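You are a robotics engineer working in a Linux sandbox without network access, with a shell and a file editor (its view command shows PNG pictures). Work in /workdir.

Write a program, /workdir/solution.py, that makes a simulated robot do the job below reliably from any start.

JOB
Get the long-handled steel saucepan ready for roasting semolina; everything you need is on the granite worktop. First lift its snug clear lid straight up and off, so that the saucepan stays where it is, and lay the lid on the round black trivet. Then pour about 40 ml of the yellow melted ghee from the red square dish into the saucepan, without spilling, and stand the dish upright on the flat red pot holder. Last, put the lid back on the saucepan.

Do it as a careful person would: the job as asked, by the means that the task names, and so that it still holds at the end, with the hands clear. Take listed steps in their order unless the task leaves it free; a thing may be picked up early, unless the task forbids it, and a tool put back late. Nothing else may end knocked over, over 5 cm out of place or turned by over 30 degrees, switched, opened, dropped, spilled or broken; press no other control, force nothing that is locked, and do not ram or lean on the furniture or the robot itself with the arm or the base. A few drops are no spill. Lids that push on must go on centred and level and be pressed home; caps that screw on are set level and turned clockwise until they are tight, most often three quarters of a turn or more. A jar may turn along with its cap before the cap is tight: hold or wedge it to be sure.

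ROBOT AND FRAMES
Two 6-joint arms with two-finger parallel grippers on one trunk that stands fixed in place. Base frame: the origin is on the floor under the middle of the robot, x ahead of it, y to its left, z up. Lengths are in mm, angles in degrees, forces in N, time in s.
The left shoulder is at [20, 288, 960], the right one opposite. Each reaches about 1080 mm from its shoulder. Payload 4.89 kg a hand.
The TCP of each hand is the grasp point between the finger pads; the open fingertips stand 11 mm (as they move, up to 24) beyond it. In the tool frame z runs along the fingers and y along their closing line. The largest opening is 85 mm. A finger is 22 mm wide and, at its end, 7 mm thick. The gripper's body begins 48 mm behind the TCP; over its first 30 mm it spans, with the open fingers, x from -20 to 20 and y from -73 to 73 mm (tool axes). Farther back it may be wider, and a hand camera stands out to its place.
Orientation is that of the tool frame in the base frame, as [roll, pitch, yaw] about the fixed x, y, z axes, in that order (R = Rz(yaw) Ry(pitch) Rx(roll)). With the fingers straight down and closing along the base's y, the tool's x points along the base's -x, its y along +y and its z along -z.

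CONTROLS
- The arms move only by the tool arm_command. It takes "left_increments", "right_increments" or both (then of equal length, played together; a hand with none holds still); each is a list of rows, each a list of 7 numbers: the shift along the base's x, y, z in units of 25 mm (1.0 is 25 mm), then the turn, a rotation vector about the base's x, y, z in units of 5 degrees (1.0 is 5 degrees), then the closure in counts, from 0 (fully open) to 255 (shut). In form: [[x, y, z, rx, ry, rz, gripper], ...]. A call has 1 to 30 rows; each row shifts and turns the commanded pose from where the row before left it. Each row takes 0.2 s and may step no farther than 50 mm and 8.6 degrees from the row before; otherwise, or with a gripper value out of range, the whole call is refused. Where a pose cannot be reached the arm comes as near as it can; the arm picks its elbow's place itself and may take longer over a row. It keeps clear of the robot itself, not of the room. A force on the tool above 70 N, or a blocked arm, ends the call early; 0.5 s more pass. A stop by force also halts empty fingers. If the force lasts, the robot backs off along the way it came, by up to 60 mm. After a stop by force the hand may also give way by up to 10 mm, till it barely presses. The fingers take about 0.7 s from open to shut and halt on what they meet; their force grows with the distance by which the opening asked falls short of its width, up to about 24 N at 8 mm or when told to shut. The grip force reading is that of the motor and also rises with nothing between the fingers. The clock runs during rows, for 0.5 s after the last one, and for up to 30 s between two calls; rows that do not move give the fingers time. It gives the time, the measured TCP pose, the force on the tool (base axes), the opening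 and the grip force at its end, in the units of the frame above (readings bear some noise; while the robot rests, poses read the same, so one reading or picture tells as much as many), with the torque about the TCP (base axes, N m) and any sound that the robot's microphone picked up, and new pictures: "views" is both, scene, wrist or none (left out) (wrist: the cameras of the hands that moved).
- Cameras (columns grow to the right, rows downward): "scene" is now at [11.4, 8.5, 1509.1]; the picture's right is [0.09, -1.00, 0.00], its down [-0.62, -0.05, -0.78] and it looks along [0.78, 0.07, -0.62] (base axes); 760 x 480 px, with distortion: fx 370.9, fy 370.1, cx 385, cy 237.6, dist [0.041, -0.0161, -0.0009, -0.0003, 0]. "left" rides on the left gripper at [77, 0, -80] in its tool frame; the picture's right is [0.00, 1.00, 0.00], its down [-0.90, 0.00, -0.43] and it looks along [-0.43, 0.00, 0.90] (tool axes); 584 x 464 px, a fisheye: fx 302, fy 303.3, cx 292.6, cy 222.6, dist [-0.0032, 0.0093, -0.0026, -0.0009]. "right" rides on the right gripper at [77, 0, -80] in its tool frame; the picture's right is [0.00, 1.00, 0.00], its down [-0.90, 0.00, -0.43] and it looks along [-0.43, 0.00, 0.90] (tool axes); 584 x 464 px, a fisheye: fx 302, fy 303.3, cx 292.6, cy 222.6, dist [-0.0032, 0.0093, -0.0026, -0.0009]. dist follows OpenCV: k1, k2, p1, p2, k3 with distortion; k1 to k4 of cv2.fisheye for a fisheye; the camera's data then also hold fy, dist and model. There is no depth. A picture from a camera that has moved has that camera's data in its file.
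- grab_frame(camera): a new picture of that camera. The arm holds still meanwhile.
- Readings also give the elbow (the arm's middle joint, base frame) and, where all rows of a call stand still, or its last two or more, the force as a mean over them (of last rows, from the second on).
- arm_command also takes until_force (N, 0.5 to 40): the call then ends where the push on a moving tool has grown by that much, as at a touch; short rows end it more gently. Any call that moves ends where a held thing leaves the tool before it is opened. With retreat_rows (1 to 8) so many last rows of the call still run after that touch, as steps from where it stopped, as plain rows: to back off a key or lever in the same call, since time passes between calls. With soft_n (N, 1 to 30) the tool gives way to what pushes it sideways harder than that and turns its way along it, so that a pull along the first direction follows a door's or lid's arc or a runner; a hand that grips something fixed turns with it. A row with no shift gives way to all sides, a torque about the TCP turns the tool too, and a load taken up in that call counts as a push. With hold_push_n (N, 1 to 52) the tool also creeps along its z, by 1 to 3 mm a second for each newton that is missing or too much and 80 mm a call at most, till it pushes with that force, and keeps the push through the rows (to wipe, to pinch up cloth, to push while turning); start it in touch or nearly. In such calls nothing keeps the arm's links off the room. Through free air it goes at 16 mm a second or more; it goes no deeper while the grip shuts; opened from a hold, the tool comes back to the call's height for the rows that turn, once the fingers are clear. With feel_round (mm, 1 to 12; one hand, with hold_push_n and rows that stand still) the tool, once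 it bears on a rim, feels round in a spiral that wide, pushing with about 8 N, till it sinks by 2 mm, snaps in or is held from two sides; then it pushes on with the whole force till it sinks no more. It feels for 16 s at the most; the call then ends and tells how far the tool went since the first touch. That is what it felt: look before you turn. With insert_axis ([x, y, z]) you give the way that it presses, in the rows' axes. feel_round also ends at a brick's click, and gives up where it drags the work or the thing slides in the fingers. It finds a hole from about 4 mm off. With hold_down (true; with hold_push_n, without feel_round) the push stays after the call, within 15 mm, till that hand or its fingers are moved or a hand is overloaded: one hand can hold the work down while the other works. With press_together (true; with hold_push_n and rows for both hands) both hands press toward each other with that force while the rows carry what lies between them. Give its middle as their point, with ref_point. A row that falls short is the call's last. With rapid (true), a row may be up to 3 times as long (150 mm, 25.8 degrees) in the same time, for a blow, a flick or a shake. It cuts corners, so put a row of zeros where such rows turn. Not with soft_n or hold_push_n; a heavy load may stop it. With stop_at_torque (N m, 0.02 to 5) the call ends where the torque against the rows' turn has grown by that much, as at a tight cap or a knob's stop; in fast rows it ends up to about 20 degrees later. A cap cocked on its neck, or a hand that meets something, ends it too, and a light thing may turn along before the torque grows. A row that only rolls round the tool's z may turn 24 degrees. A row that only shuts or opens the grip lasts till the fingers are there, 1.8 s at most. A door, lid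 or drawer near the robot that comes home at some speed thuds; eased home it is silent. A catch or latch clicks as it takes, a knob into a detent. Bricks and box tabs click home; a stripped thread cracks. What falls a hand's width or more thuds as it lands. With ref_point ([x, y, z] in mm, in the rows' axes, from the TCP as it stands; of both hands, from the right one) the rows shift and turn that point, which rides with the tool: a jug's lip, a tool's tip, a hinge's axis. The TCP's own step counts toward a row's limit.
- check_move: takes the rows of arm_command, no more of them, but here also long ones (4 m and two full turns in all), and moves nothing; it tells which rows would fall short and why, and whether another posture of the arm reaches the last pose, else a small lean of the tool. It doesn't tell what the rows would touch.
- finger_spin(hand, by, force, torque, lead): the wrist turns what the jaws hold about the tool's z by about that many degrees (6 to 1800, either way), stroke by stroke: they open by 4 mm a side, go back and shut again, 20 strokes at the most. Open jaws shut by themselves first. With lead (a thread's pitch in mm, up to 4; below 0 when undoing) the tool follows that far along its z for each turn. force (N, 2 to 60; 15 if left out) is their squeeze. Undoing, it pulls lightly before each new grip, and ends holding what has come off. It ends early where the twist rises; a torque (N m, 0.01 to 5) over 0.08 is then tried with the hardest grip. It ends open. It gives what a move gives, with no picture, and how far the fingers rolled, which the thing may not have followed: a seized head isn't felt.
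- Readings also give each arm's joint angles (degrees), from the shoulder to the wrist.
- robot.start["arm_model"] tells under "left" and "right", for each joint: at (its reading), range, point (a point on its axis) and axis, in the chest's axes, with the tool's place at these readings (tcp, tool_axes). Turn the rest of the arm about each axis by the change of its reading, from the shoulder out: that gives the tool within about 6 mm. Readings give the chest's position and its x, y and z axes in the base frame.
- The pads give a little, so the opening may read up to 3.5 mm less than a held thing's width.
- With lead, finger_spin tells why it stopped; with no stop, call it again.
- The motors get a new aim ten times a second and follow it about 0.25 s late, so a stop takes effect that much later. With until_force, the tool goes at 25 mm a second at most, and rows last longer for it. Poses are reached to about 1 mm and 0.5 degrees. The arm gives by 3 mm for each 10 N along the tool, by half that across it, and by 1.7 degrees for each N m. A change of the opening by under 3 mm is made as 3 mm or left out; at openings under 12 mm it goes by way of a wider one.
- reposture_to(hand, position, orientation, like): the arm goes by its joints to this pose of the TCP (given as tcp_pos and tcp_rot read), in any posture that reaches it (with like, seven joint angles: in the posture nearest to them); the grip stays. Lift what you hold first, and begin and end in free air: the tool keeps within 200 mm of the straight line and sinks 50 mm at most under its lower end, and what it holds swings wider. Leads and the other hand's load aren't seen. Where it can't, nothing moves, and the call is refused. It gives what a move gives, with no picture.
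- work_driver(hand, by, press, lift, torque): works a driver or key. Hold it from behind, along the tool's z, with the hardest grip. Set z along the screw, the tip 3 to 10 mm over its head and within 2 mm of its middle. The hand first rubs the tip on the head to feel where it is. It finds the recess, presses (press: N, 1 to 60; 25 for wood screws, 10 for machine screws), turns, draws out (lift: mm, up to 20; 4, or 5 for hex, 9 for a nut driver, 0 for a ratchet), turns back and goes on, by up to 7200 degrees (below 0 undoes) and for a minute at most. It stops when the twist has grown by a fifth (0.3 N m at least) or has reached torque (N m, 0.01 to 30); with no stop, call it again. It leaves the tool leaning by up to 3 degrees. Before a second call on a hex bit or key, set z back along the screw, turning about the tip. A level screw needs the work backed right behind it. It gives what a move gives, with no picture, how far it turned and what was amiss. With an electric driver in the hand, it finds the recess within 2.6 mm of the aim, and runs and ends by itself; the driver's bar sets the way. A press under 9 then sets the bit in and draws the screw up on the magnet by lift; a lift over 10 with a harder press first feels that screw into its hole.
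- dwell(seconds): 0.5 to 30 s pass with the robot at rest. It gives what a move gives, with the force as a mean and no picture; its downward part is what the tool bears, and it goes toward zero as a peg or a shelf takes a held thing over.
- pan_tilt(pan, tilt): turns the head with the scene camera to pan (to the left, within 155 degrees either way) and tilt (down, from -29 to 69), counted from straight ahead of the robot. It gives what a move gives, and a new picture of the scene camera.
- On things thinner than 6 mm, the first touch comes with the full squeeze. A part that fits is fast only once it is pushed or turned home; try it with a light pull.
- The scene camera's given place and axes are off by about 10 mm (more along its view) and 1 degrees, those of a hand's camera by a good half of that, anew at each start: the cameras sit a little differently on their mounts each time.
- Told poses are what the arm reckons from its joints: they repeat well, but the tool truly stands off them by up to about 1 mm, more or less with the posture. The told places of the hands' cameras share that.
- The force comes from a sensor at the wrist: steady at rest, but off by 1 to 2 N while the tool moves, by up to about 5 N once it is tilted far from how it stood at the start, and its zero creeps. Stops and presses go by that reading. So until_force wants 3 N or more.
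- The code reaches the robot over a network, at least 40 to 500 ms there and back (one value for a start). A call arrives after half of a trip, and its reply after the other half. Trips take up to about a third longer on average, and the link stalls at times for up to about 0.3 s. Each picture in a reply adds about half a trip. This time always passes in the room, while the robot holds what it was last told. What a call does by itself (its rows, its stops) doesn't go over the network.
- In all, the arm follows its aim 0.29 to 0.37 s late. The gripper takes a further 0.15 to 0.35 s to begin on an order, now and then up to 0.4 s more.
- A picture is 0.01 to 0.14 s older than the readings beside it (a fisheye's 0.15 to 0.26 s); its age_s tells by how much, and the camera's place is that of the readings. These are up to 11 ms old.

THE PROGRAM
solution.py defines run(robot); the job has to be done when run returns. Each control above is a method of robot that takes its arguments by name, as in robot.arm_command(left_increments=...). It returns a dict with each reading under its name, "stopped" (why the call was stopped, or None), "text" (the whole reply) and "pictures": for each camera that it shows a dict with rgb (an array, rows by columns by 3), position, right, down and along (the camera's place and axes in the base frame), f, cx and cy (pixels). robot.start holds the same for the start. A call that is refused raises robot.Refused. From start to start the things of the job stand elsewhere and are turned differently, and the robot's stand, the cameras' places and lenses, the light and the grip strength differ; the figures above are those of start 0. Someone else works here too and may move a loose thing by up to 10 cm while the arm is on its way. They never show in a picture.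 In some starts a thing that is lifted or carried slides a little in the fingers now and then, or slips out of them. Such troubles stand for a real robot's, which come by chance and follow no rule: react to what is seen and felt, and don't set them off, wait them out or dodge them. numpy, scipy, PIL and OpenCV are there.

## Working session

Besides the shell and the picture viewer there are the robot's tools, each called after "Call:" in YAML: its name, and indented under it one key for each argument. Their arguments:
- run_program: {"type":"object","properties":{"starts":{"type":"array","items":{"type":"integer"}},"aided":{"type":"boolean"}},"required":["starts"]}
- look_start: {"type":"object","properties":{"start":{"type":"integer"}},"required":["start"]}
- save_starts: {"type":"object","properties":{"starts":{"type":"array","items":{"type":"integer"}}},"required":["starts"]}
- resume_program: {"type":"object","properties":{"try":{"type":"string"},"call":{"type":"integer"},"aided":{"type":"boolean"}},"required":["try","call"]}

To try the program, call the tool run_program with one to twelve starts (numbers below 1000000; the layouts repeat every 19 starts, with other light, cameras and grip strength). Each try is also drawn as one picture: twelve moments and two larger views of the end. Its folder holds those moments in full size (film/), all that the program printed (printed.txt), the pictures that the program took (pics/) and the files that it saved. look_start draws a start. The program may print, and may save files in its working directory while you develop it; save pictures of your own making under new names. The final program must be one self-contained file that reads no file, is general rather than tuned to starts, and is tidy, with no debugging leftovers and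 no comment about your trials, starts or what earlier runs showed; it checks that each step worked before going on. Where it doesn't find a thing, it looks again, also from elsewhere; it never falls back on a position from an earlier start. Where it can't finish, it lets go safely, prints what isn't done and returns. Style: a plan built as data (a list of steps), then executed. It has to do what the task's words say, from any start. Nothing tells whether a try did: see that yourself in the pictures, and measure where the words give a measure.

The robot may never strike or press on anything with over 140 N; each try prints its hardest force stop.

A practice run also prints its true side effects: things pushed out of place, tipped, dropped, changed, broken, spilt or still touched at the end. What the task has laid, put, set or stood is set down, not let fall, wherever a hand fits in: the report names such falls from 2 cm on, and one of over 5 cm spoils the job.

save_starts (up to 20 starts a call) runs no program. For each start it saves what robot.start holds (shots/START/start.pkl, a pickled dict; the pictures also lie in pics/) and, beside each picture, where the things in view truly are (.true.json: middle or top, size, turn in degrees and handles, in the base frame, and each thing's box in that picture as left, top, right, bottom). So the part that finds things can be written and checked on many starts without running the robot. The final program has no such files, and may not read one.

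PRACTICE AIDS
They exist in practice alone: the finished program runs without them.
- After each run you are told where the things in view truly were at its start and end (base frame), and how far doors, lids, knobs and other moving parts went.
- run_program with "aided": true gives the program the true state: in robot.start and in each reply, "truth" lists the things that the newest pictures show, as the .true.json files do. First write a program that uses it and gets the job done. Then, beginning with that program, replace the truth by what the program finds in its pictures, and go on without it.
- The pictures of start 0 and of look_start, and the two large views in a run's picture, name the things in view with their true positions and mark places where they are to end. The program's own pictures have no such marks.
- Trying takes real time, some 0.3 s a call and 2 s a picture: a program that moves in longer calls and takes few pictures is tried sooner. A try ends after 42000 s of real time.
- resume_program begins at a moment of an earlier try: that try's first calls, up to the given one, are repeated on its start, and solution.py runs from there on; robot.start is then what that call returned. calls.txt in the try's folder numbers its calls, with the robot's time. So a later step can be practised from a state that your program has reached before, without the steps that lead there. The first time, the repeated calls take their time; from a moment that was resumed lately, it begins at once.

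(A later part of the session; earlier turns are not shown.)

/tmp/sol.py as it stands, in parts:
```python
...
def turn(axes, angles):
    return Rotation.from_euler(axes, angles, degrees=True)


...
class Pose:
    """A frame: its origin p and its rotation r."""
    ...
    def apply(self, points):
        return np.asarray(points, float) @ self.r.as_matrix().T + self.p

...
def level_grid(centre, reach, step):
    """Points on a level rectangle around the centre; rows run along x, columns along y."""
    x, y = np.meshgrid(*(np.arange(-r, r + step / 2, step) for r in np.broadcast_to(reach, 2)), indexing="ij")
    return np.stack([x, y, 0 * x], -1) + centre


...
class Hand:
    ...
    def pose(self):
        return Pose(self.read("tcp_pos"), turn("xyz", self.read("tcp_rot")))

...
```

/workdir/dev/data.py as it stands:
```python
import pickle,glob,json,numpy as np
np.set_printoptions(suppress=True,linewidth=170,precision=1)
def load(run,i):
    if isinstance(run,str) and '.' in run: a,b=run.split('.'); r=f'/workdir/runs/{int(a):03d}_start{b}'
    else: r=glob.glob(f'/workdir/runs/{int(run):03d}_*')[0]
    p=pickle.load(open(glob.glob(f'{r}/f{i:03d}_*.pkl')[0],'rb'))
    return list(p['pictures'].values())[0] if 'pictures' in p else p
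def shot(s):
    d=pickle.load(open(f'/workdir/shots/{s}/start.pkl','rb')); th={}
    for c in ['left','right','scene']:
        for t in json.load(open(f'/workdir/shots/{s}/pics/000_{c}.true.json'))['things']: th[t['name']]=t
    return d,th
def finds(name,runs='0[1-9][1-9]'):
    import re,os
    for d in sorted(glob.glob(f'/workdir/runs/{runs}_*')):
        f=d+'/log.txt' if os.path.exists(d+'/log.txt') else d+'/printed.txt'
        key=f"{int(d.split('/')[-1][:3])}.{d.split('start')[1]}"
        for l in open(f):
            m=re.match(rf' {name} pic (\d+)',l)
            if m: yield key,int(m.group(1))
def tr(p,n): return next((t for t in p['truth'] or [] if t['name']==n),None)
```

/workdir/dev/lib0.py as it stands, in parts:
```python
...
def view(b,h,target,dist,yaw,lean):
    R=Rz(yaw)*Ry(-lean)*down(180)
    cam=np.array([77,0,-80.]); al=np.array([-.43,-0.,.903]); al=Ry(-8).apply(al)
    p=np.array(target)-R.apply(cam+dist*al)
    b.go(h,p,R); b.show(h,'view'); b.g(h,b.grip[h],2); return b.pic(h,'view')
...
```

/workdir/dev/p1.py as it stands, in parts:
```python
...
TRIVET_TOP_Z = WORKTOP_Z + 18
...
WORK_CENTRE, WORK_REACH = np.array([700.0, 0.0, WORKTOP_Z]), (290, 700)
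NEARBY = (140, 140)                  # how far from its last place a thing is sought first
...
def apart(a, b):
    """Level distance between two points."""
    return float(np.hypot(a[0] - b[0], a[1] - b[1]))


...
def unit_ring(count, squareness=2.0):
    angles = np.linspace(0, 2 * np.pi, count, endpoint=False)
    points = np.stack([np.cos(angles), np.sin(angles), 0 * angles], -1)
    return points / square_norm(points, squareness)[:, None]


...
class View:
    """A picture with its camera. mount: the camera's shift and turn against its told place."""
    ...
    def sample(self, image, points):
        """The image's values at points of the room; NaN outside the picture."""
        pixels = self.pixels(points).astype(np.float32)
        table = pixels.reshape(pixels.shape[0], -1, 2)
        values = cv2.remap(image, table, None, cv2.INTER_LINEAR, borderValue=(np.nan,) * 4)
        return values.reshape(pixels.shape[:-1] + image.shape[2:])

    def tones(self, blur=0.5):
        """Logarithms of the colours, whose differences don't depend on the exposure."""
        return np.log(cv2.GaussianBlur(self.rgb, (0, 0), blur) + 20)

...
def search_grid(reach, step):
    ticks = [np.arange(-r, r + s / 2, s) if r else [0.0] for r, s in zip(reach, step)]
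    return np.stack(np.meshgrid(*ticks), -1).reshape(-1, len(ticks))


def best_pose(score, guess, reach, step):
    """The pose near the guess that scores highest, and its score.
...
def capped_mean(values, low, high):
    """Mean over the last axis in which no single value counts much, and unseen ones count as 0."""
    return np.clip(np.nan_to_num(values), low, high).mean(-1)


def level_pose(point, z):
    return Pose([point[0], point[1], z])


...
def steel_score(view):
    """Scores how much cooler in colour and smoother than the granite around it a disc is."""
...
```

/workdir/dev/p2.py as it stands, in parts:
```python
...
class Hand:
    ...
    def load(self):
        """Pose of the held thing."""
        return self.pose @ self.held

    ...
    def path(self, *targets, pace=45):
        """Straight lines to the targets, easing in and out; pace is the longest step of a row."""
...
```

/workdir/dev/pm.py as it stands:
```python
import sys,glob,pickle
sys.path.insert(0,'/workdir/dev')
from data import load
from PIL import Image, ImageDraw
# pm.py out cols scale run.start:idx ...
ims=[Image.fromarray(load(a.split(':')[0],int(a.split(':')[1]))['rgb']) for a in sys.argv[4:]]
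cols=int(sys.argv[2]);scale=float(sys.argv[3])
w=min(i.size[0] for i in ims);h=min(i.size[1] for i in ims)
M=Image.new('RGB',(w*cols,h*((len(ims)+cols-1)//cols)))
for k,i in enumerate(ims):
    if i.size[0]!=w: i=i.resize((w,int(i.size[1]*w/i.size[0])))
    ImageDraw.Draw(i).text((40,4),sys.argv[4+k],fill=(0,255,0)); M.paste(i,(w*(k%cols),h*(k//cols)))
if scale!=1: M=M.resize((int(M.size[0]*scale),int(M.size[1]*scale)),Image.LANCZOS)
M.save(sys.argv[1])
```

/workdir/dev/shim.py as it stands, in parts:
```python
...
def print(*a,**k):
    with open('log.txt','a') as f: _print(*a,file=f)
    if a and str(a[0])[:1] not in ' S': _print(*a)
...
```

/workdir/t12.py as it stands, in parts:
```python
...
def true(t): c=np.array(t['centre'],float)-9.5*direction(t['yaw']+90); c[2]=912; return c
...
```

View /workdir/runs/015_start210/film.png

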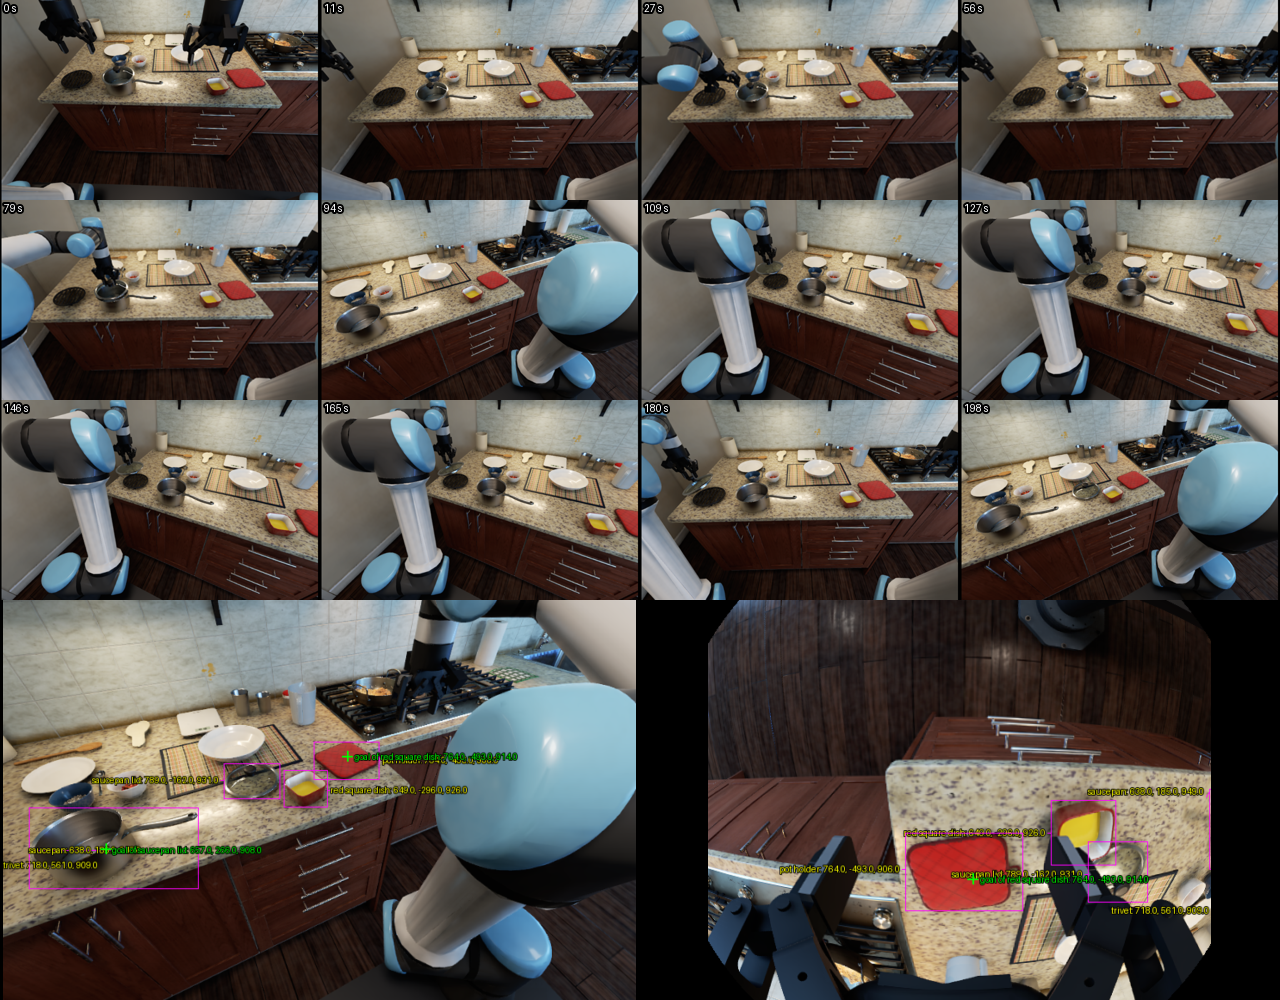

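```bash
cd /workdir; python dev/pm.py v.png 3 0.9 15.210:17 15.210:22 15.210:35 15.200:17 15.211:17 15.204:17; grep -h "find trivet" runs/01[1-5]*/log.txt | sed 's/.*\[\([0-9.]*\)\] cpu.*/\1/' | sort -n | tr '\n' ' '
```

```text
0.4 0.42 0.43 0.46 0.46 0.46 0.47 0.47 0.47 0.47 0.47 0.47 0.47 0.47 0.47 0.48 0.49 0.49 0.49 0.49 0.52 0.53 0.54 0.55 0.55 0.55 0.55 0.55 0.55 0.56 0.57 0.57 0.57 0.57 0.58 0.58 0.58 0.58 0.59 0.6 0.6 0.6 0.6 0.6 0.6 0.6 0.61 0.61 0.61 0.61 0.61 0.61 0.62 0.62 0.62 0.63 0.63 0.63 0.63 0.63 0.63 0.63 0.63 0.64 0.64 0.64 0.64 0.64 0.65 0.65 0.65 0.65 0.65 0.65 0.65 0.65 0.65 0.66 0.66 0.66 0.66 0.67 0.67 0.67 0.67 0.67 0.67 0.67 0.68 0.68 0.68 0.69 0.69 0.69 0.7 0.7 0.7 0.7 0.7 0.7 0.71 0.72 0.72 0.73 0.73 0.73 0.74 0.74 0.76 0.77 0.77 0.77 0.78 0.79 0.79 0.79 0.8 0.8 0.81 0.81 0.82 0.82 0.82 0.86 
```

View /workdir/v.png

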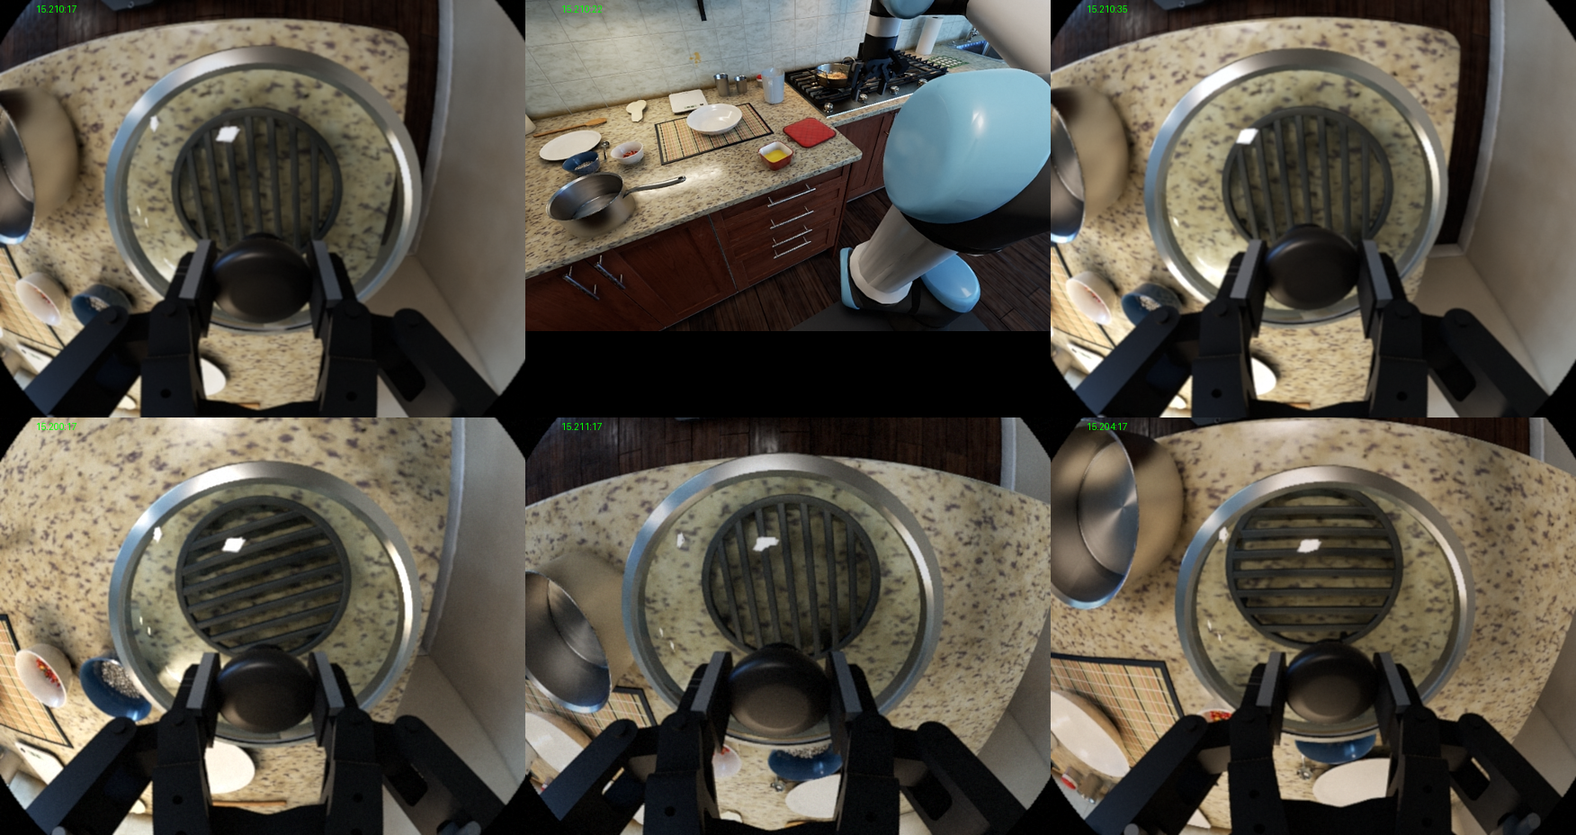

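```bash
cd /workdir; cat dev/p1.py dev/p2.py > /tmp/sol.py; cat > dev/t30.py <<'EOF'
import sys,glob,pickle; sys.path[:0]=['/tmp','/workdir/dev']
from sol import *
import sol
from data import *
def variants(view):
    grey, ring, steel = view.tones(0.6).mean(-1), unit_ring(48), steel_score(view)
    def mk(cap,w,ri=86,ro=98):
        def score(place):
            darker = view.sample(grey, place(ro * ring)) - view.sample(grey, place(ri * ring))
            return capped_mean(darker, -cap, cap)/cap - w*steel(place)
        return score
    def two(cap,w):
        def score(place):
            o,m,i=(view.sample(grey, place(r*ring)) for r in (98,86,60))
            return (capped_mean(o-m,-cap,cap)+0.5*capped_mean(o-i,-cap,cap))/cap/1.5 - w*steel(place)
        return score
    return {'old':mk(0.8,1.25),'c5':mk(0.5,1.25),'c4':mk(0.4,1.0),'c4s0':mk(0.4,0),'two':two(0.4,1.0)}
def ev(view,centre,reach,true):
    out={}
    for k,s in variants(view).items():
        g=search_grid(np.pad(np.array(reach,float),(0,4)),[6,6,0,0,0,0])
        pts=g[:,:3]+[centre[0],centre[1],TRIVET_TOP_Z-2]
        sc=np.concatenate([s(lambda P:P[None]+pts[i:i+1000,None]) for i in range(0,len(pts),1000)])
        d=np.hypot(*(pts[:,:2]-true[:2]).T)
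        t=best_pose(s,level_pose(true,TRIVET_TOP_Z-2),[18,18] if view.fisheye else [42,42],[6,6])
        out[k]=(t[1],sc[d>70].max(),apart(t[0].p,true),pts[d>70][sc[d>70].argmax()][:2])
    return out
R={'hand':[],'head':[]}
for key,i in finds('find trivet','01[1-5]'):
    p=load(key,i); t=tr(load(key,0),'trivet')
    if t is None: continue
    if key=='15.210' and i not in(17,35,39): continue
    c=np.array(t['centre']); R['hand'].append((key,i,ev(View(p,p['mount']),c,NEARBY,c)))
for f in sorted(glob.glob('/workdir/runs/01[2-5]*/f*_scene_.pkl')):
    p=pickle.load(open(f,'rb')); t=tr(p,'trivet')
    if t and ('f000' in f or '210' in f and int(f.split('/f')[-1][:3])<23): R['head'].append((f[14:],0,ev(View(p),WORK_CENTRE,WORK_REACH,np.array(t['centre']))))
for kind,L in R.items():
    print(kind,len(L))
    for k in L[0][2]:
        T=np.array([l[2][k][:3] for l in L]); j=T[:,1].argmax()
        print(' ',k,'true',np.sort(T[:,0])[[0,1,2,3,len(T)//2]].round(2).tolist(),'false',np.sort(T[:,1])[::-1][[0,1,2,3,len(T)//2]].round(2).tolist(),'min gap',round((T[:,0]-T[:,1]).min(),2),'err',T[:,2].max().round(1),L[j][:2],L[j][2][k][3])
EOF
python dev/t30.py
```

```text
hand 128
  old true [0.5, 0.53, 0.55, 0.56, 0.81] false [0.53, 0.51, 0.5, 0.5, 0.36] min gap 0.17 err 22.6 ('13.100', 18) [739. 533.]
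  c5 true [0.66, 0.66, 0.67, 0.69, 0.92] false [0.59, 0.57, 0.56, 0.56, 0.42] min gap 0.24 err 22.5 ('11.8', 19) [729. 540.]
  c4 true [0.64, 0.66, 0.67, 0.69, 0.91] false [0.59, 0.57, 0.56, 0.55, 0.43] min gap 0.21 err 21.7 ('14.122', 18) [657. 558.]
  c4s0 true [0.56, 0.59, 0.64, 0.65, 0.79] false [0.55, 0.51, 0.48, 0.47, 0.37] min gap 0.18 err 19.8 ('14.122', 18) [657. 558.]
  two true [0.65, 0.65, 0.71, 0.72, 0.89] false [0.64, 0.62, 0.61, 0.57, 0.46] min gap 0.16 err 22.5 ('11.8', 19) [729. 540.]
head 54
  old true [0.09, 0.99, 1.07, 1.11, 1.3] false [1.06, 0.97, 0.78, 0.75, 0.7] min gap -0.63 err 45.1 ('013_start106/f000_scene_.pkl', 0) [812. 638.]
  c5 true [0.12, 1.08, 1.19, 1.2, 1.4] false [1.05, 1.03, 0.91, 0.9, 0.81] min gap -0.7 err 44.6 ('013_start106/f000_scene_.pkl', 0) [818. 644.]
  c4 true [0.14, 0.98, 1.15, 1.16, 1.33] false [0.95, 0.94, 0.94, 0.9, 0.81] min gap -0.66 err 44.8 ('013_start106/f000_scene_.pkl', 0) [824. 644.]
  c4s0 true [0.11, 0.48, 0.76, 0.8, 0.96] false [0.96, 0.96, 0.95, 0.95, 0.87] min gap -0.54 err 44.8 ('012_start13/f000_scene_.pkl', 0) [698. 116.]
  two true [0.11, 0.89, 1.09, 1.12, 1.33] false [1.02, 0.94, 0.93, 0.93, 0.87] min gap -0.77 err 44.7 ('013_start105/f000_scene_.pkl', 0) [746. 590.]
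```

```bash
cd /workdir; grep -H "find trivet" runs/01[3-5]*/log.txt | grep -v 015_start210 | sed 's/runs.//;s/.log.txt: find trivet//;s/(array.*err//;s/cpu.*//' | paste - - | column -t | head -40; python dev/pm.py v.png 3 0.9 14.122:17 14.122:18 13.100:18 15.200:18 15.204:18 15.211:18
```

```text
bash: column: command not found
```

View /workdir/v.png

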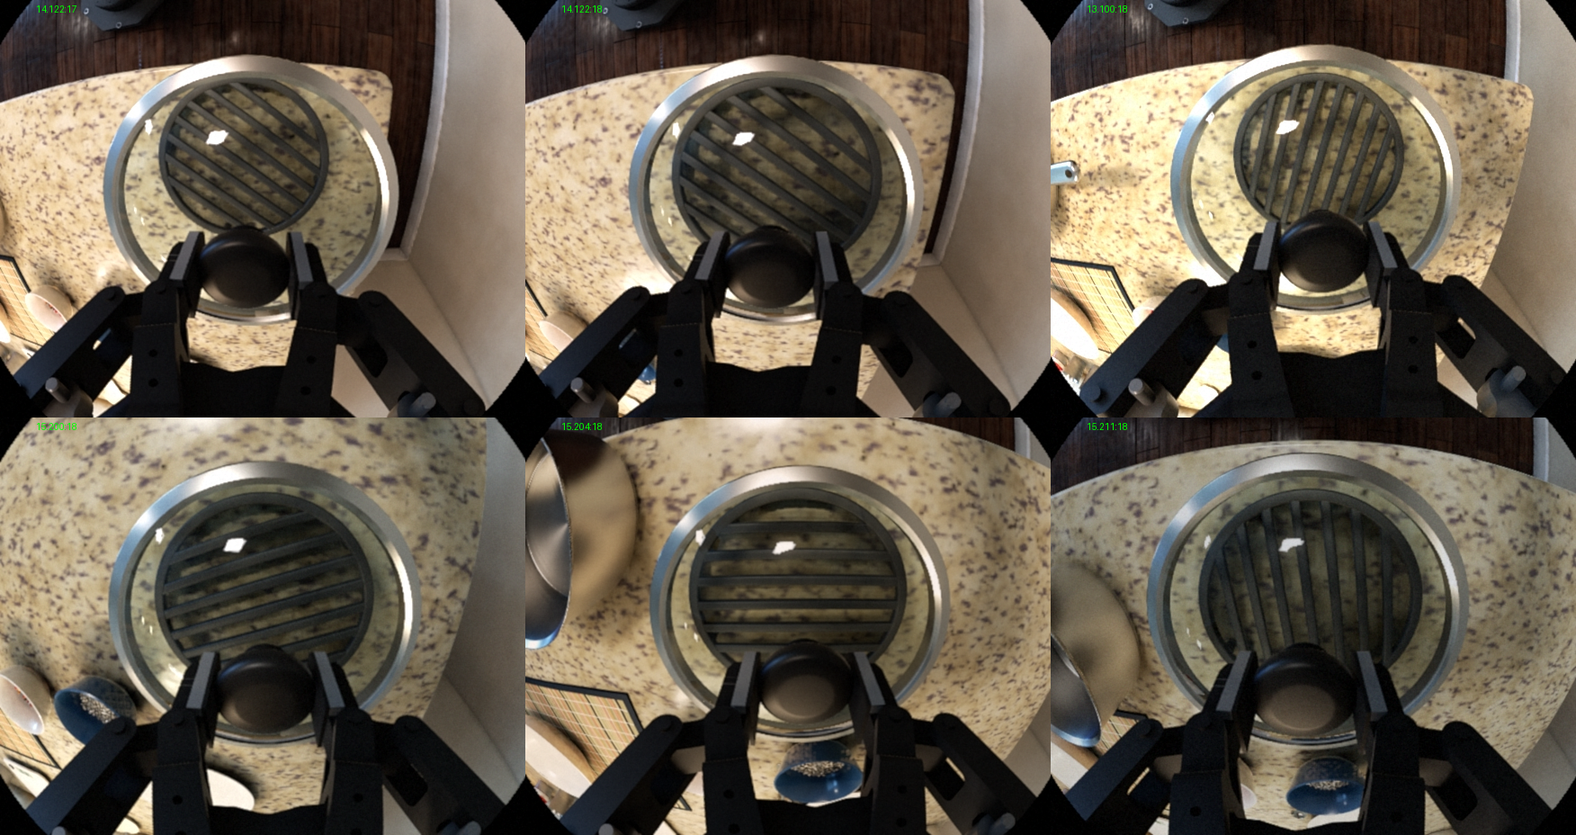

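```bash
cd /workdir; grep -H "find trivet" runs/01[3-5]*/log.txt | grep -v 015_start210 | sed 's/runs.//;s/.log.txt: find trivet//;s/(array.*err//;s/cpu.*//;s/_start/./' | paste - - | head -40
cat > dev/t31.py <<'EOF'
import sys,glob,pickle; sys.path[:0]=['/tmp','/workdir/dev']
from sol import *
from data import *
from PIL import Image
ims=[]
for key,i in [('14.122',17),('14.122',18),('15.210',17),('15.200',18),('15.204',18),('15.211',18),('15.204',0),('15.210',0)]:
    p=load(key,i); t=tr(load(key,0),'trivet'); v=View(p,p['mount'])
    g=Pose([*t['centre'][:2],TRIVET_TOP_Z],turn('z',t['yaw'])).apply(level_grid(np.zeros(3),125,0.625))
    im=np.nan_to_num(v.sample(v.rgb,g)).astype(np.uint8).copy()
    cv2.circle(im,(200,200),int(90/0.625),(0,255,0),1); ims.append(im); print(t)
Image.fromarray(np.vstack([np.hstack(ims[:4]),np.hstack(ims[4:])])).save('v.png')
EOF
python dev/t31.py
```

```text
013.100 pic 17  [-0.1 -3.1] [0.52] 	013.100 pic 18  [ 4.6 -0.7] [0.64] 
013.100 pic 19  [10.1  1.9] [0.61] 	013.101 pic 17  [-2.9  0.3] [0.63] 
013.101 pic 18  [4.6 1.7] [0.66] 	013.102 pic 17  [1.7 2.4] [0.82] 
013.102 pic 18  [7.2 2.6] [0.71] 	013.103 pic 17  [2.8 1.8] [0.69] 
013.103 pic 18  [5.2 1.6] [0.6] 	013.104 pic 17  [3.1 0.1] [0.7] 
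013.104 pic 18  [7.8 0.1] [0.67] 	013.105 pic 17  [1.9 4.1] [0.8] 
013.105 pic 18  [-2.5  3.3] [0.86] 	013.105 pic 19  [4.2 4.2] [0.74] 
013.106 pic 17  [4.2 2.7] [0.72] 	013.106 pic 18  [4.  3.7] [0.79] 
013.106 pic 19  [7.5 1.6] [0.66] 	013.107 pic 17  [2.9 1.7] [0.73] 
013.107 pic 18  [ 6.7 -0.1] [0.55] 	013.108 pic 17  [0.  2.5] [0.67] 
013.108 pic 18  [ 5.5 -2.5] [0.61] 	013.18 pic 17  [-7.  -1.4] [0.65] 
013.18 pic 18  [-3.  2.] [0.63] 	013.20 pic 17  [-3.8  1.4] [0.64] 
013.20 pic 18  [ 0.5 -0.9] [0.55] 	013.5 pic 17  [1.9 2. ] [0.65] 
013.5 pic 18  [5.9 1.1] [0.61] 	014.114 pic 18 None err None [0.47] 
014.114 pic 20 None err None [0.49] 	014.114 pic 22  [4.7 1.7] [0.81] 
014.114 pic 23  [ 6.6 -0. ] [0.58] 	014.115 pic 18  [-2.3 -1.2] [0.6] 
014.115 pic 19  [ 6.7 -0.4] [0.6] 	014.116 pic 17  [ 1.1 -2. ] [0.6] 
014.116 pic 18  [ 8.3 -0.5] [0.72] 	014.117 pic 17  [-4.4 -0.9] [0.67] 
014.117 pic 18  [-1.8  3.7] [0.67] 	014.117 pic 19  [5.3 0.5] [0.57] 
014.118 pic 17  [-2.2  0.9] [0.79] 	014.118 pic 18  [-4.2  1.2] [0.61] 
014.119 pic 17  [-3.  -1.6] [0.55] 	014.119 pic 18  [3.7 1.7] [0.58] 
014.120 pic 17  [-5.3  0.2] [0.68] 	014.120 pic 18  [1.9 1.6] [0.65] 
014.121 pic 17  [22.1 -0.9] [0.56] 	014.121 pic 18  [21.2  3.7] [0.53] 
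014.122 pic 17  [0.8 1.4] [0.67] 	014.122 pic 18  [ 4.4 -3.2] [0.57] 
014.123 pic 17  [3.3 0.2] [0.65] 	014.123 pic 18  [7.9 0.6] [0.63] 
014.124 pic 17  [-1.6  2. ] [0.7] 	014.124 pic 18  [4.9 3.1] [0.69] 
014.125 pic 17  [0.  3.3] [0.77] 	014.125 pic 18  [7.3 2. ] [0.62] 
015.200 pic 17  [-2.7  0.9] [0.74] 	015.200 pic 18  [3.3 2.5] [0.62] 
015.201 pic 17  [-2.1  3.3] [0.82] 	015.201 pic 18  [-4.   0.9] [0.6] 
015.202 pic 17  [0.5 2. ] [0.64] 	015.202 pic 18  [3.8 2.4] [0.58] 
015.203 pic 17  [-0.6  3.3] [0.7] 	015.203 pic 18  [5.4 2.1] [0.54] 
015.204 pic 17  [1.8 2.6] [0.77] 	015.204 pic 18  [5.5 1. ] [0.67] 
015.205 pic 17  [1.3 2.5] [0.8] 	015.205 pic 18  [1.8 1.7] [0.79] 
015.205 pic 19  [6.8 1.3] [0.57] 	015.206 pic 19  [-3.8  0.6] [0.59] 
015.206 pic 20  [3.4 1.2] [0.65] 	015.207 pic 17  [0.6 3.3] [0.61] 
015.207 pic 18  [2.2 1.5] [0.55] 	015.208 pic 17  [4.1 1.2] [0.73] 
015.208 pic 18  [6.8 2.8] [0.63] 	015.209 pic 17  [4.3 3.1] [0.64] 
015.209 pic 18  [6.7 2.2] [0.63] 	015.211 pic 17  [-5.4 -0.3] [0.7] 
015.211 pic 18  [ 5.4 -2.8] [0.63] 	
{'name': 'trivet', 'centre': [593.0, 608.0, 909.0], 'size': [180.0, 180.0, 18.0], 'yaw': -126.0, 'tilt': 0, 'foot_top_z': [900.0, 918.0]}
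{'name': 'trivet', 'centre': [593.0, 608.0, 909.0], 'size': [180.0, 180.0, 18.0], 'yaw': -126.0, 'tilt': 0, 'foot_top_z': [900.0, 918.0]}
{'name': 'trivet', 'centre': [718.0, 561.0, 909.0], 'size': [180.0, 180.0, 18.0], 'yaw': -175.0, 'tilt': 0, 'foot_top_z': [900.0, 918.0]}
{'name': 'trivet', 'centre': [681.0, 562.0, 909.0], 'size': [180.0, 180.0, 18.0], 'yaw': 108.0, 'tilt': 0, 'foot_top_z': [900.0, 918.0]}
{'name': 'trivet', 'centre': [646.0, 402.0, 909.0], 'size': [180.0, 180.0, 18.0], 'yaw': 91.0, 'tilt': 0, 'foot_top_z': [900.0, 918.0]}
{'name': 'trivet', 'centre': [668.0, 360.0, 909.0], 'size': [180.0, 180.0, 18.0], 'yaw': -173.0, 'tilt': 0, 'foot_top_z': [900.0, 918.0]}
{'name': 'trivet', 'centre': [646.0, 402.0, 909.0], 'size': [180.0, 180.0, 18.0], 'yaw': 91.0, 'tilt': 0, 'foot_top_z': [900.0, 918.0]}
{'name': 'trivet', 'centre': [718.0, 561.0, 909.0], 'size': [180.0, 180.0, 18.0], 'yaw': -175.0, 'tilt': 0, 'foot_top_z': [900.0, 918.0]}
```

View /workdir/v.png

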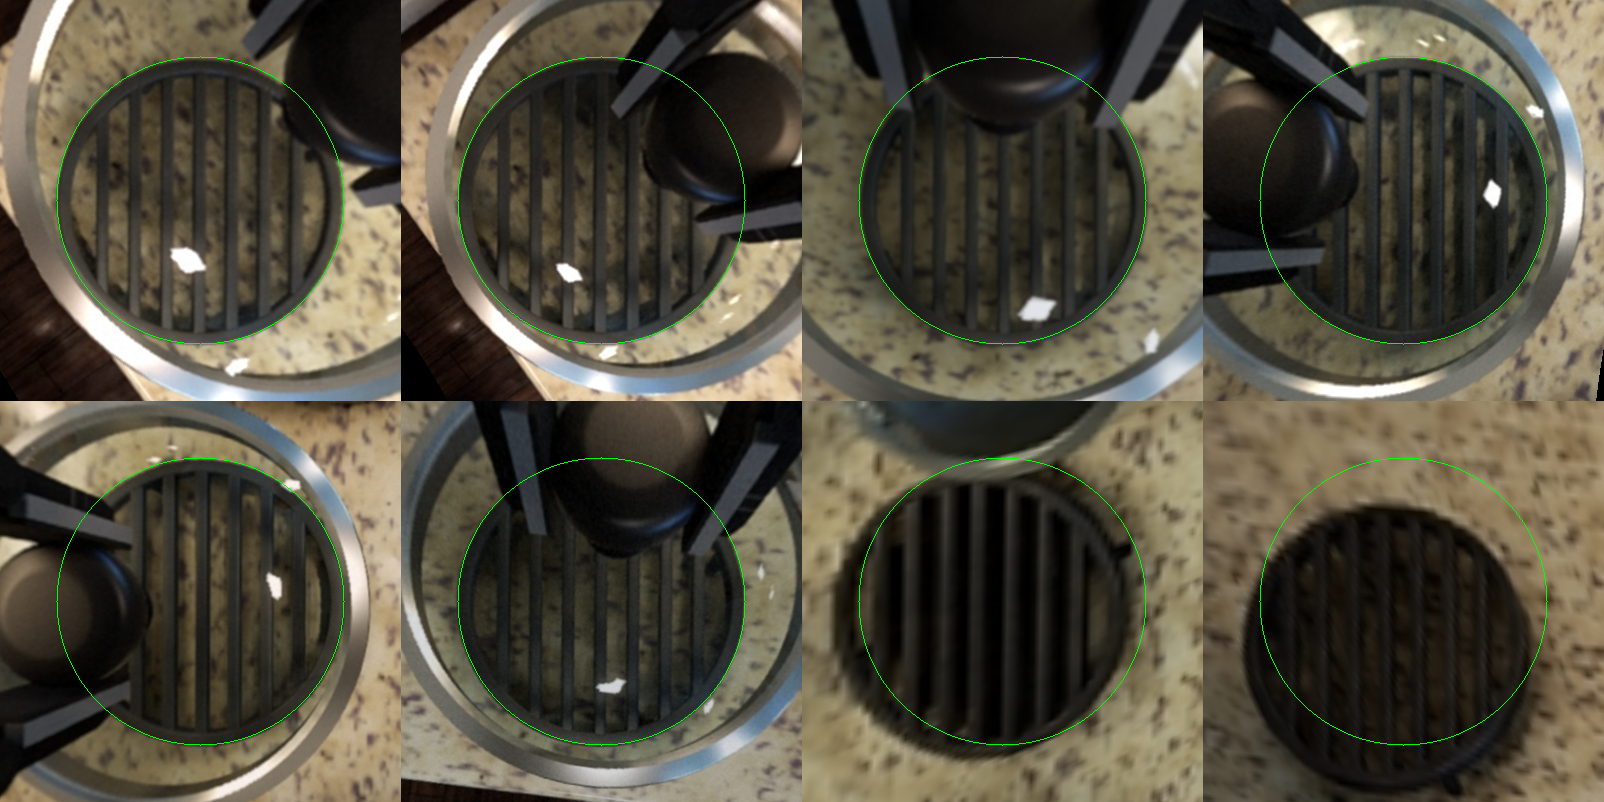

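```bash
cd /workdir; cat > dev/t32.py <<'EOF'
import sys,glob,pickle; sys.path[:0]=['/tmp','/workdir/dev']
from sol import *
from data import *
def variants(view):
    ring=unit_ring(72); t=view.tones(0.8); grey=t.mean(-1); warm=(t[...,0]+t[...,1])/2+(t[...,0]+t[...,1]-2*t[...,2])/2
    def mk(img,cap,ri,ro):
        def score(place):
            return capped_mean(view.sample(img, place(ro * ring)) - view.sample(img, place(ri * ring)), -cap, cap)/cap
        return score
    def mk3(img,cap,w):
        def score(place):
            a,b,c,d=(view.sample(img, place(r*ring)) for r in (100,93,87,83))
            return capped_mean(np.minimum(a,b)-np.maximum(c,d),-cap,cap)/cap
        return score
    def mk4(img,cap,w):
        def score(place):
            a,b,c,d=(view.sample(img, place(r*ring)) for r in (100,93,87,83))
            return capped_mean(np.minimum(a,b)-np.maximum(c,d),0,cap)/cap
        return score
    return {'g3':mk(grey,0.3,87,93),'w3':mk(warm,0.3,87,93),'w5':mk(warm,0.5,87,93),'w5p':mk4(warm,0.5,0),'w3p':mk4(warm,0.3,0),'g3p':mk4(grey,0.3,0)}
def bars(view,pose):
    pts=level_grid(np.zeros(3),75,1.5); pts=pts[np.linalg.norm(pts,axis=-1)<75]
    t=view.sample(view.tones(),pose.apply(pts)[None])[0]; t=np.nan_to_num(t-np.nanmedian(t,0))
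    waves=np.exp(2j*np.pi/20.3*pts@unit_ring(120)[:60].T)
    amp=np.linalg.norm(abs(t.T@waves),axis=0)/len(pts)
    return amp.max(),amp.max()/np.median(amp)
def ev(view,centre,reach,true):
    out={}
    for k,s in variants(view).items():
        g=search_grid(np.pad(np.array(reach,float),(0,4)),[3,3,0,0,0,0])
        pts=g[:,:3]+[centre[0]+1.2,centre[1]-1,TRIVET_TOP_Z]
        sc=np.concatenate([s(lambda P:P[None]+pts[i:i+1000,None]) for i in range(0,len(pts),1000)])
        d=np.hypot(*(pts[:,:2]-true[:2]).T)
        b=sc.argmax(); f=pts[d>30][sc[d>30].argmax()]; ff=pts[d>130][sc[d>130].argmax()]
        out[k]=(sc[d<8].max(),sc[d>30].max(),d[b],*bars(view,Pose(pts[b])),*bars(view,Pose(ff)))
    return out
L=[]
for key,i in finds('find trivet','01[1-5]'):
    p=load(key,i); t=tr(load(key,0),'trivet')
    if t is None: continue
    if key=='15.210' and i not in(17,35,39): continue
    c=np.array(t['centre']); L.append((key,i,ev(View(p,p['mount']),c,NEARBY,c)))
for k in L[0][2]:
    T=np.array([l[2][k] for l in L]); j=T[:,1].argmax(); lo=lambda c:np.sort(T[:,c])[[0,1,2,len(T)//2]].round(2).tolist(); hi=lambda c:np.sort(T[:,c])[::-1][[0,1,2,len(T)//2]].round(2).tolist()
    print(' ',k,'true',lo(0),'false',hi(1),'min gap',round((T[:,0]-T[:,1]).min(),2),'err',hi(2),L[T[:,0].argmin()][:2],L[j][:2],'\n     bars',lo(3),lo(4),'far',hi(5),hi(6))
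EOF
time python dev/t32.py
```

```text
  g3 true [0.42, 0.59, 0.61, 0.76] false [0.47, 0.46, 0.44, 0.34] min gap 0.03 err [17.46, 10.16, 5.2, 2.2] ('14.121', 18) ('14.124', 18) 
     bars [0.05, 0.06, 0.06, 0.12] [3.32, 3.75, 3.84, 7.92] far [0.09, 0.09, 0.08, 0.05] [6.56, 6.29, 5.22, 2.9]
  w3 true [0.53, 0.59, 0.62, 0.78] false [0.51, 0.5, 0.46, 0.36] min gap 0.16 err [10.16, 7.43, 6.8, 2.2] ('14.121', 18) ('15.206', 19) 
     bars [0.05, 0.06, 0.07, 0.12] [3.75, 3.84, 4.04, 8.0] far [0.09, 0.09, 0.08, 0.05] [6.56, 5.26, 5.17, 3.01]
  w5 true [0.46, 0.6, 0.6, 0.75] false [0.41, 0.41, 0.39, 0.29] min gap 0.16 err [6.8, 5.2, 3.8, 2.2] ('14.121', 18) ('14.122', 18) 
     bars [0.05, 0.06, 0.07, 0.12] [3.75, 3.84, 4.04, 7.96] far [0.09, 0.08, 0.08, 0.05] [6.56, 5.29, 5.26, 2.94]
  w5p true [0.49, 0.63, 0.63, 0.74] false [0.41, 0.41, 0.38, 0.31] min gap 0.18 err [5.2, 3.8, 3.8, 2.2] ('14.121', 18) ('15.206', 19) 
     bars [0.05, 0.06, 0.07, 0.12] [3.77, 3.84, 4.04, 8.04] far [0.08, 0.08, 0.08, 0.05] [4.99, 4.74, 4.33, 2.77]
  w3p true [0.53, 0.64, 0.66, 0.79] false [0.48, 0.46, 0.46, 0.39] min gap 0.14 err [5.2, 5.2, 3.8, 2.2] ('14.121', 18) ('14.115', 18) 
     bars [0.05, 0.07, 0.07, 0.12] [3.77, 3.84, 4.04, 8.08] far [0.08, 0.08, 0.08, 0.05] [5.99, 4.82, 4.53, 2.91]
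  g3p true [0.51, 0.62, 0.66, 0.77] false [0.46, 0.45, 0.44, 0.36] min gap 0.13 err [20.2, 10.16, 5.2, 2.2] ('14.121', 18) ('15.206', 19) 
     bars [0.05, 0.06, 0.06, 0.12] [3.32, 3.77, 3.84, 8.08] far [0.08, 0.08, 0.08, 0.05] [4.86, 4.7, 4.47, 2.74]
real	1m24.977s
user	2m42.375s
sys	0m3.026s
```

```bash
cd /workdir; python dev/pm.py v.png 3 0.9 14.121:17 14.121:18 14.121:19 15.206:19 14.114:18 14.114:22; sed -n '/STEP lay/,/STEP pour/p' runs/014_start121/log.txt | cut -c1-170
```

```text
STEP lay the lid on the trivet 61.3
    64.9 l 14 [600.3, 99.0, 1156.5] [180.0, -0.1, -179.9] F [-0.7, -0.2, -0.3] w 85.2  
 find lid pic 14 (array([600.3, 100. , 997.3]), 0.0, 1.3) err [ 0.3 -0. ] [1.44, 0.71] cpu 0.37
    67.3 l 6 [601.0, 100.2, 1071.9] [179.9, -1.3, -179.9] F [-0.2, -0.9, 0.8] w 85.2  
 find lid pic 15 (array([599.9,  99.7, 997.1]), 0.0, 0.4) err [-0.1 -0.3] [1.29, 0.79] cpu 0.35
    68.7 l 1 [600.0, 99.1, 1066.9] [179.4, -0.3, -179.9] F [-0.6, -0.4, 1.2] w 85.2  
    70.8 l 7 [600.2, 99.0, 1041.0] [179.9, -0.3, 179.6] F [-0.1, -0.5, 0.6] w 85.2 8 
    73.8 l 1 [600.1, 98.9, 1042.1] [179.9, 0.0, 179.6] F [1.6, -1.0, -0.7] w 40.8  
    76.3 l 9 [600.2, 100.0, 1057.1] [179.4, -0.1, -179.9] F [-0.1, 0.2, -2.6] w 40.8  
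    78.8 l 3 [599.7, 98.8, 1082.0] [179.9, -0.1, -179.9] F [-0.5, -0.5, -3.3] w 40.8  
 held left pic 16 [0.4 0.4 0.3] [ 0.1  0.2 -0.1] tilt 0.4 err [0.1 0.2 1.1] 0.7
    82.1 l 11 [543.2, 375.5, 1092.4] [179.9, -0.1, -179.9] F [0.0, -0.4, -3.0] w 40.8  
 find trivet pic 17 (array([549.1, 370.1, 918. ]), 0.0, 0.0) err [22.1 -0.9] [0.56] cpu 0.08
    83.8 l 4 [538.1, 370.0, 1032.5] [-179.6, 0.5, -179.9] F [0.1, -0.6, -2.5] w 40.8  
 find trivet pic 18 (array([548.2, 374.7, 918. ]), 0.0, 0.0) err [21.2  3.7] [0.53] cpu 0.08
    85.4 l 3 [548.0, 374.3, 991.6] [179.9, 0.0, -179.9] F [0.1, -0.7, -1.7] w 40.8  
 held left pic 19 [ 0.   0.8 -2.8] [ 1.   0.2 -0.1] tilt 1.1 err [ 0.1 -0.2  0.5] 0.71
    86.7 l 1 [548.0, 374.7, 991.8] [-179.1, 0.5, -179.9] F [0.6, -0.1, -2.3] w 40.8  
    88.6 l 6 [548.3, 374.5, 976.6] [-179.1, 0.0, -179.9] F [-0.1, -0.5, -2.4] w 40.8 4 stopped in row 6 (left hand): the force on the tool changed by as much as w
    90.1 l 1 [548.5, 374.5, 976.7] [-179.2, 0.0, -179.9] F [0.2, -0.1, 0.2] w 85.2  
    91.9 l 5 [547.9, 375.6, 1031.6] [-179.2, 0.0, -179.9] F [-0.5, 0.0, -0.4] w 84.8  
    93.3 l 3 [548.3, 374.5, 1048.4] [-179.7, 0.0, -179.9] F [0.3, 0.4, 0.3] w 85.2  
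 find lid pic 20 (array([548. , 374.6, 929.7]), 0.0, 0.9) err [ 0.  -0.4] [1.09, 0.75] cpu 0.68
 handle -92.0 -90.0
STEP pour 40 ml of ghee into the saucepan 93.3
```

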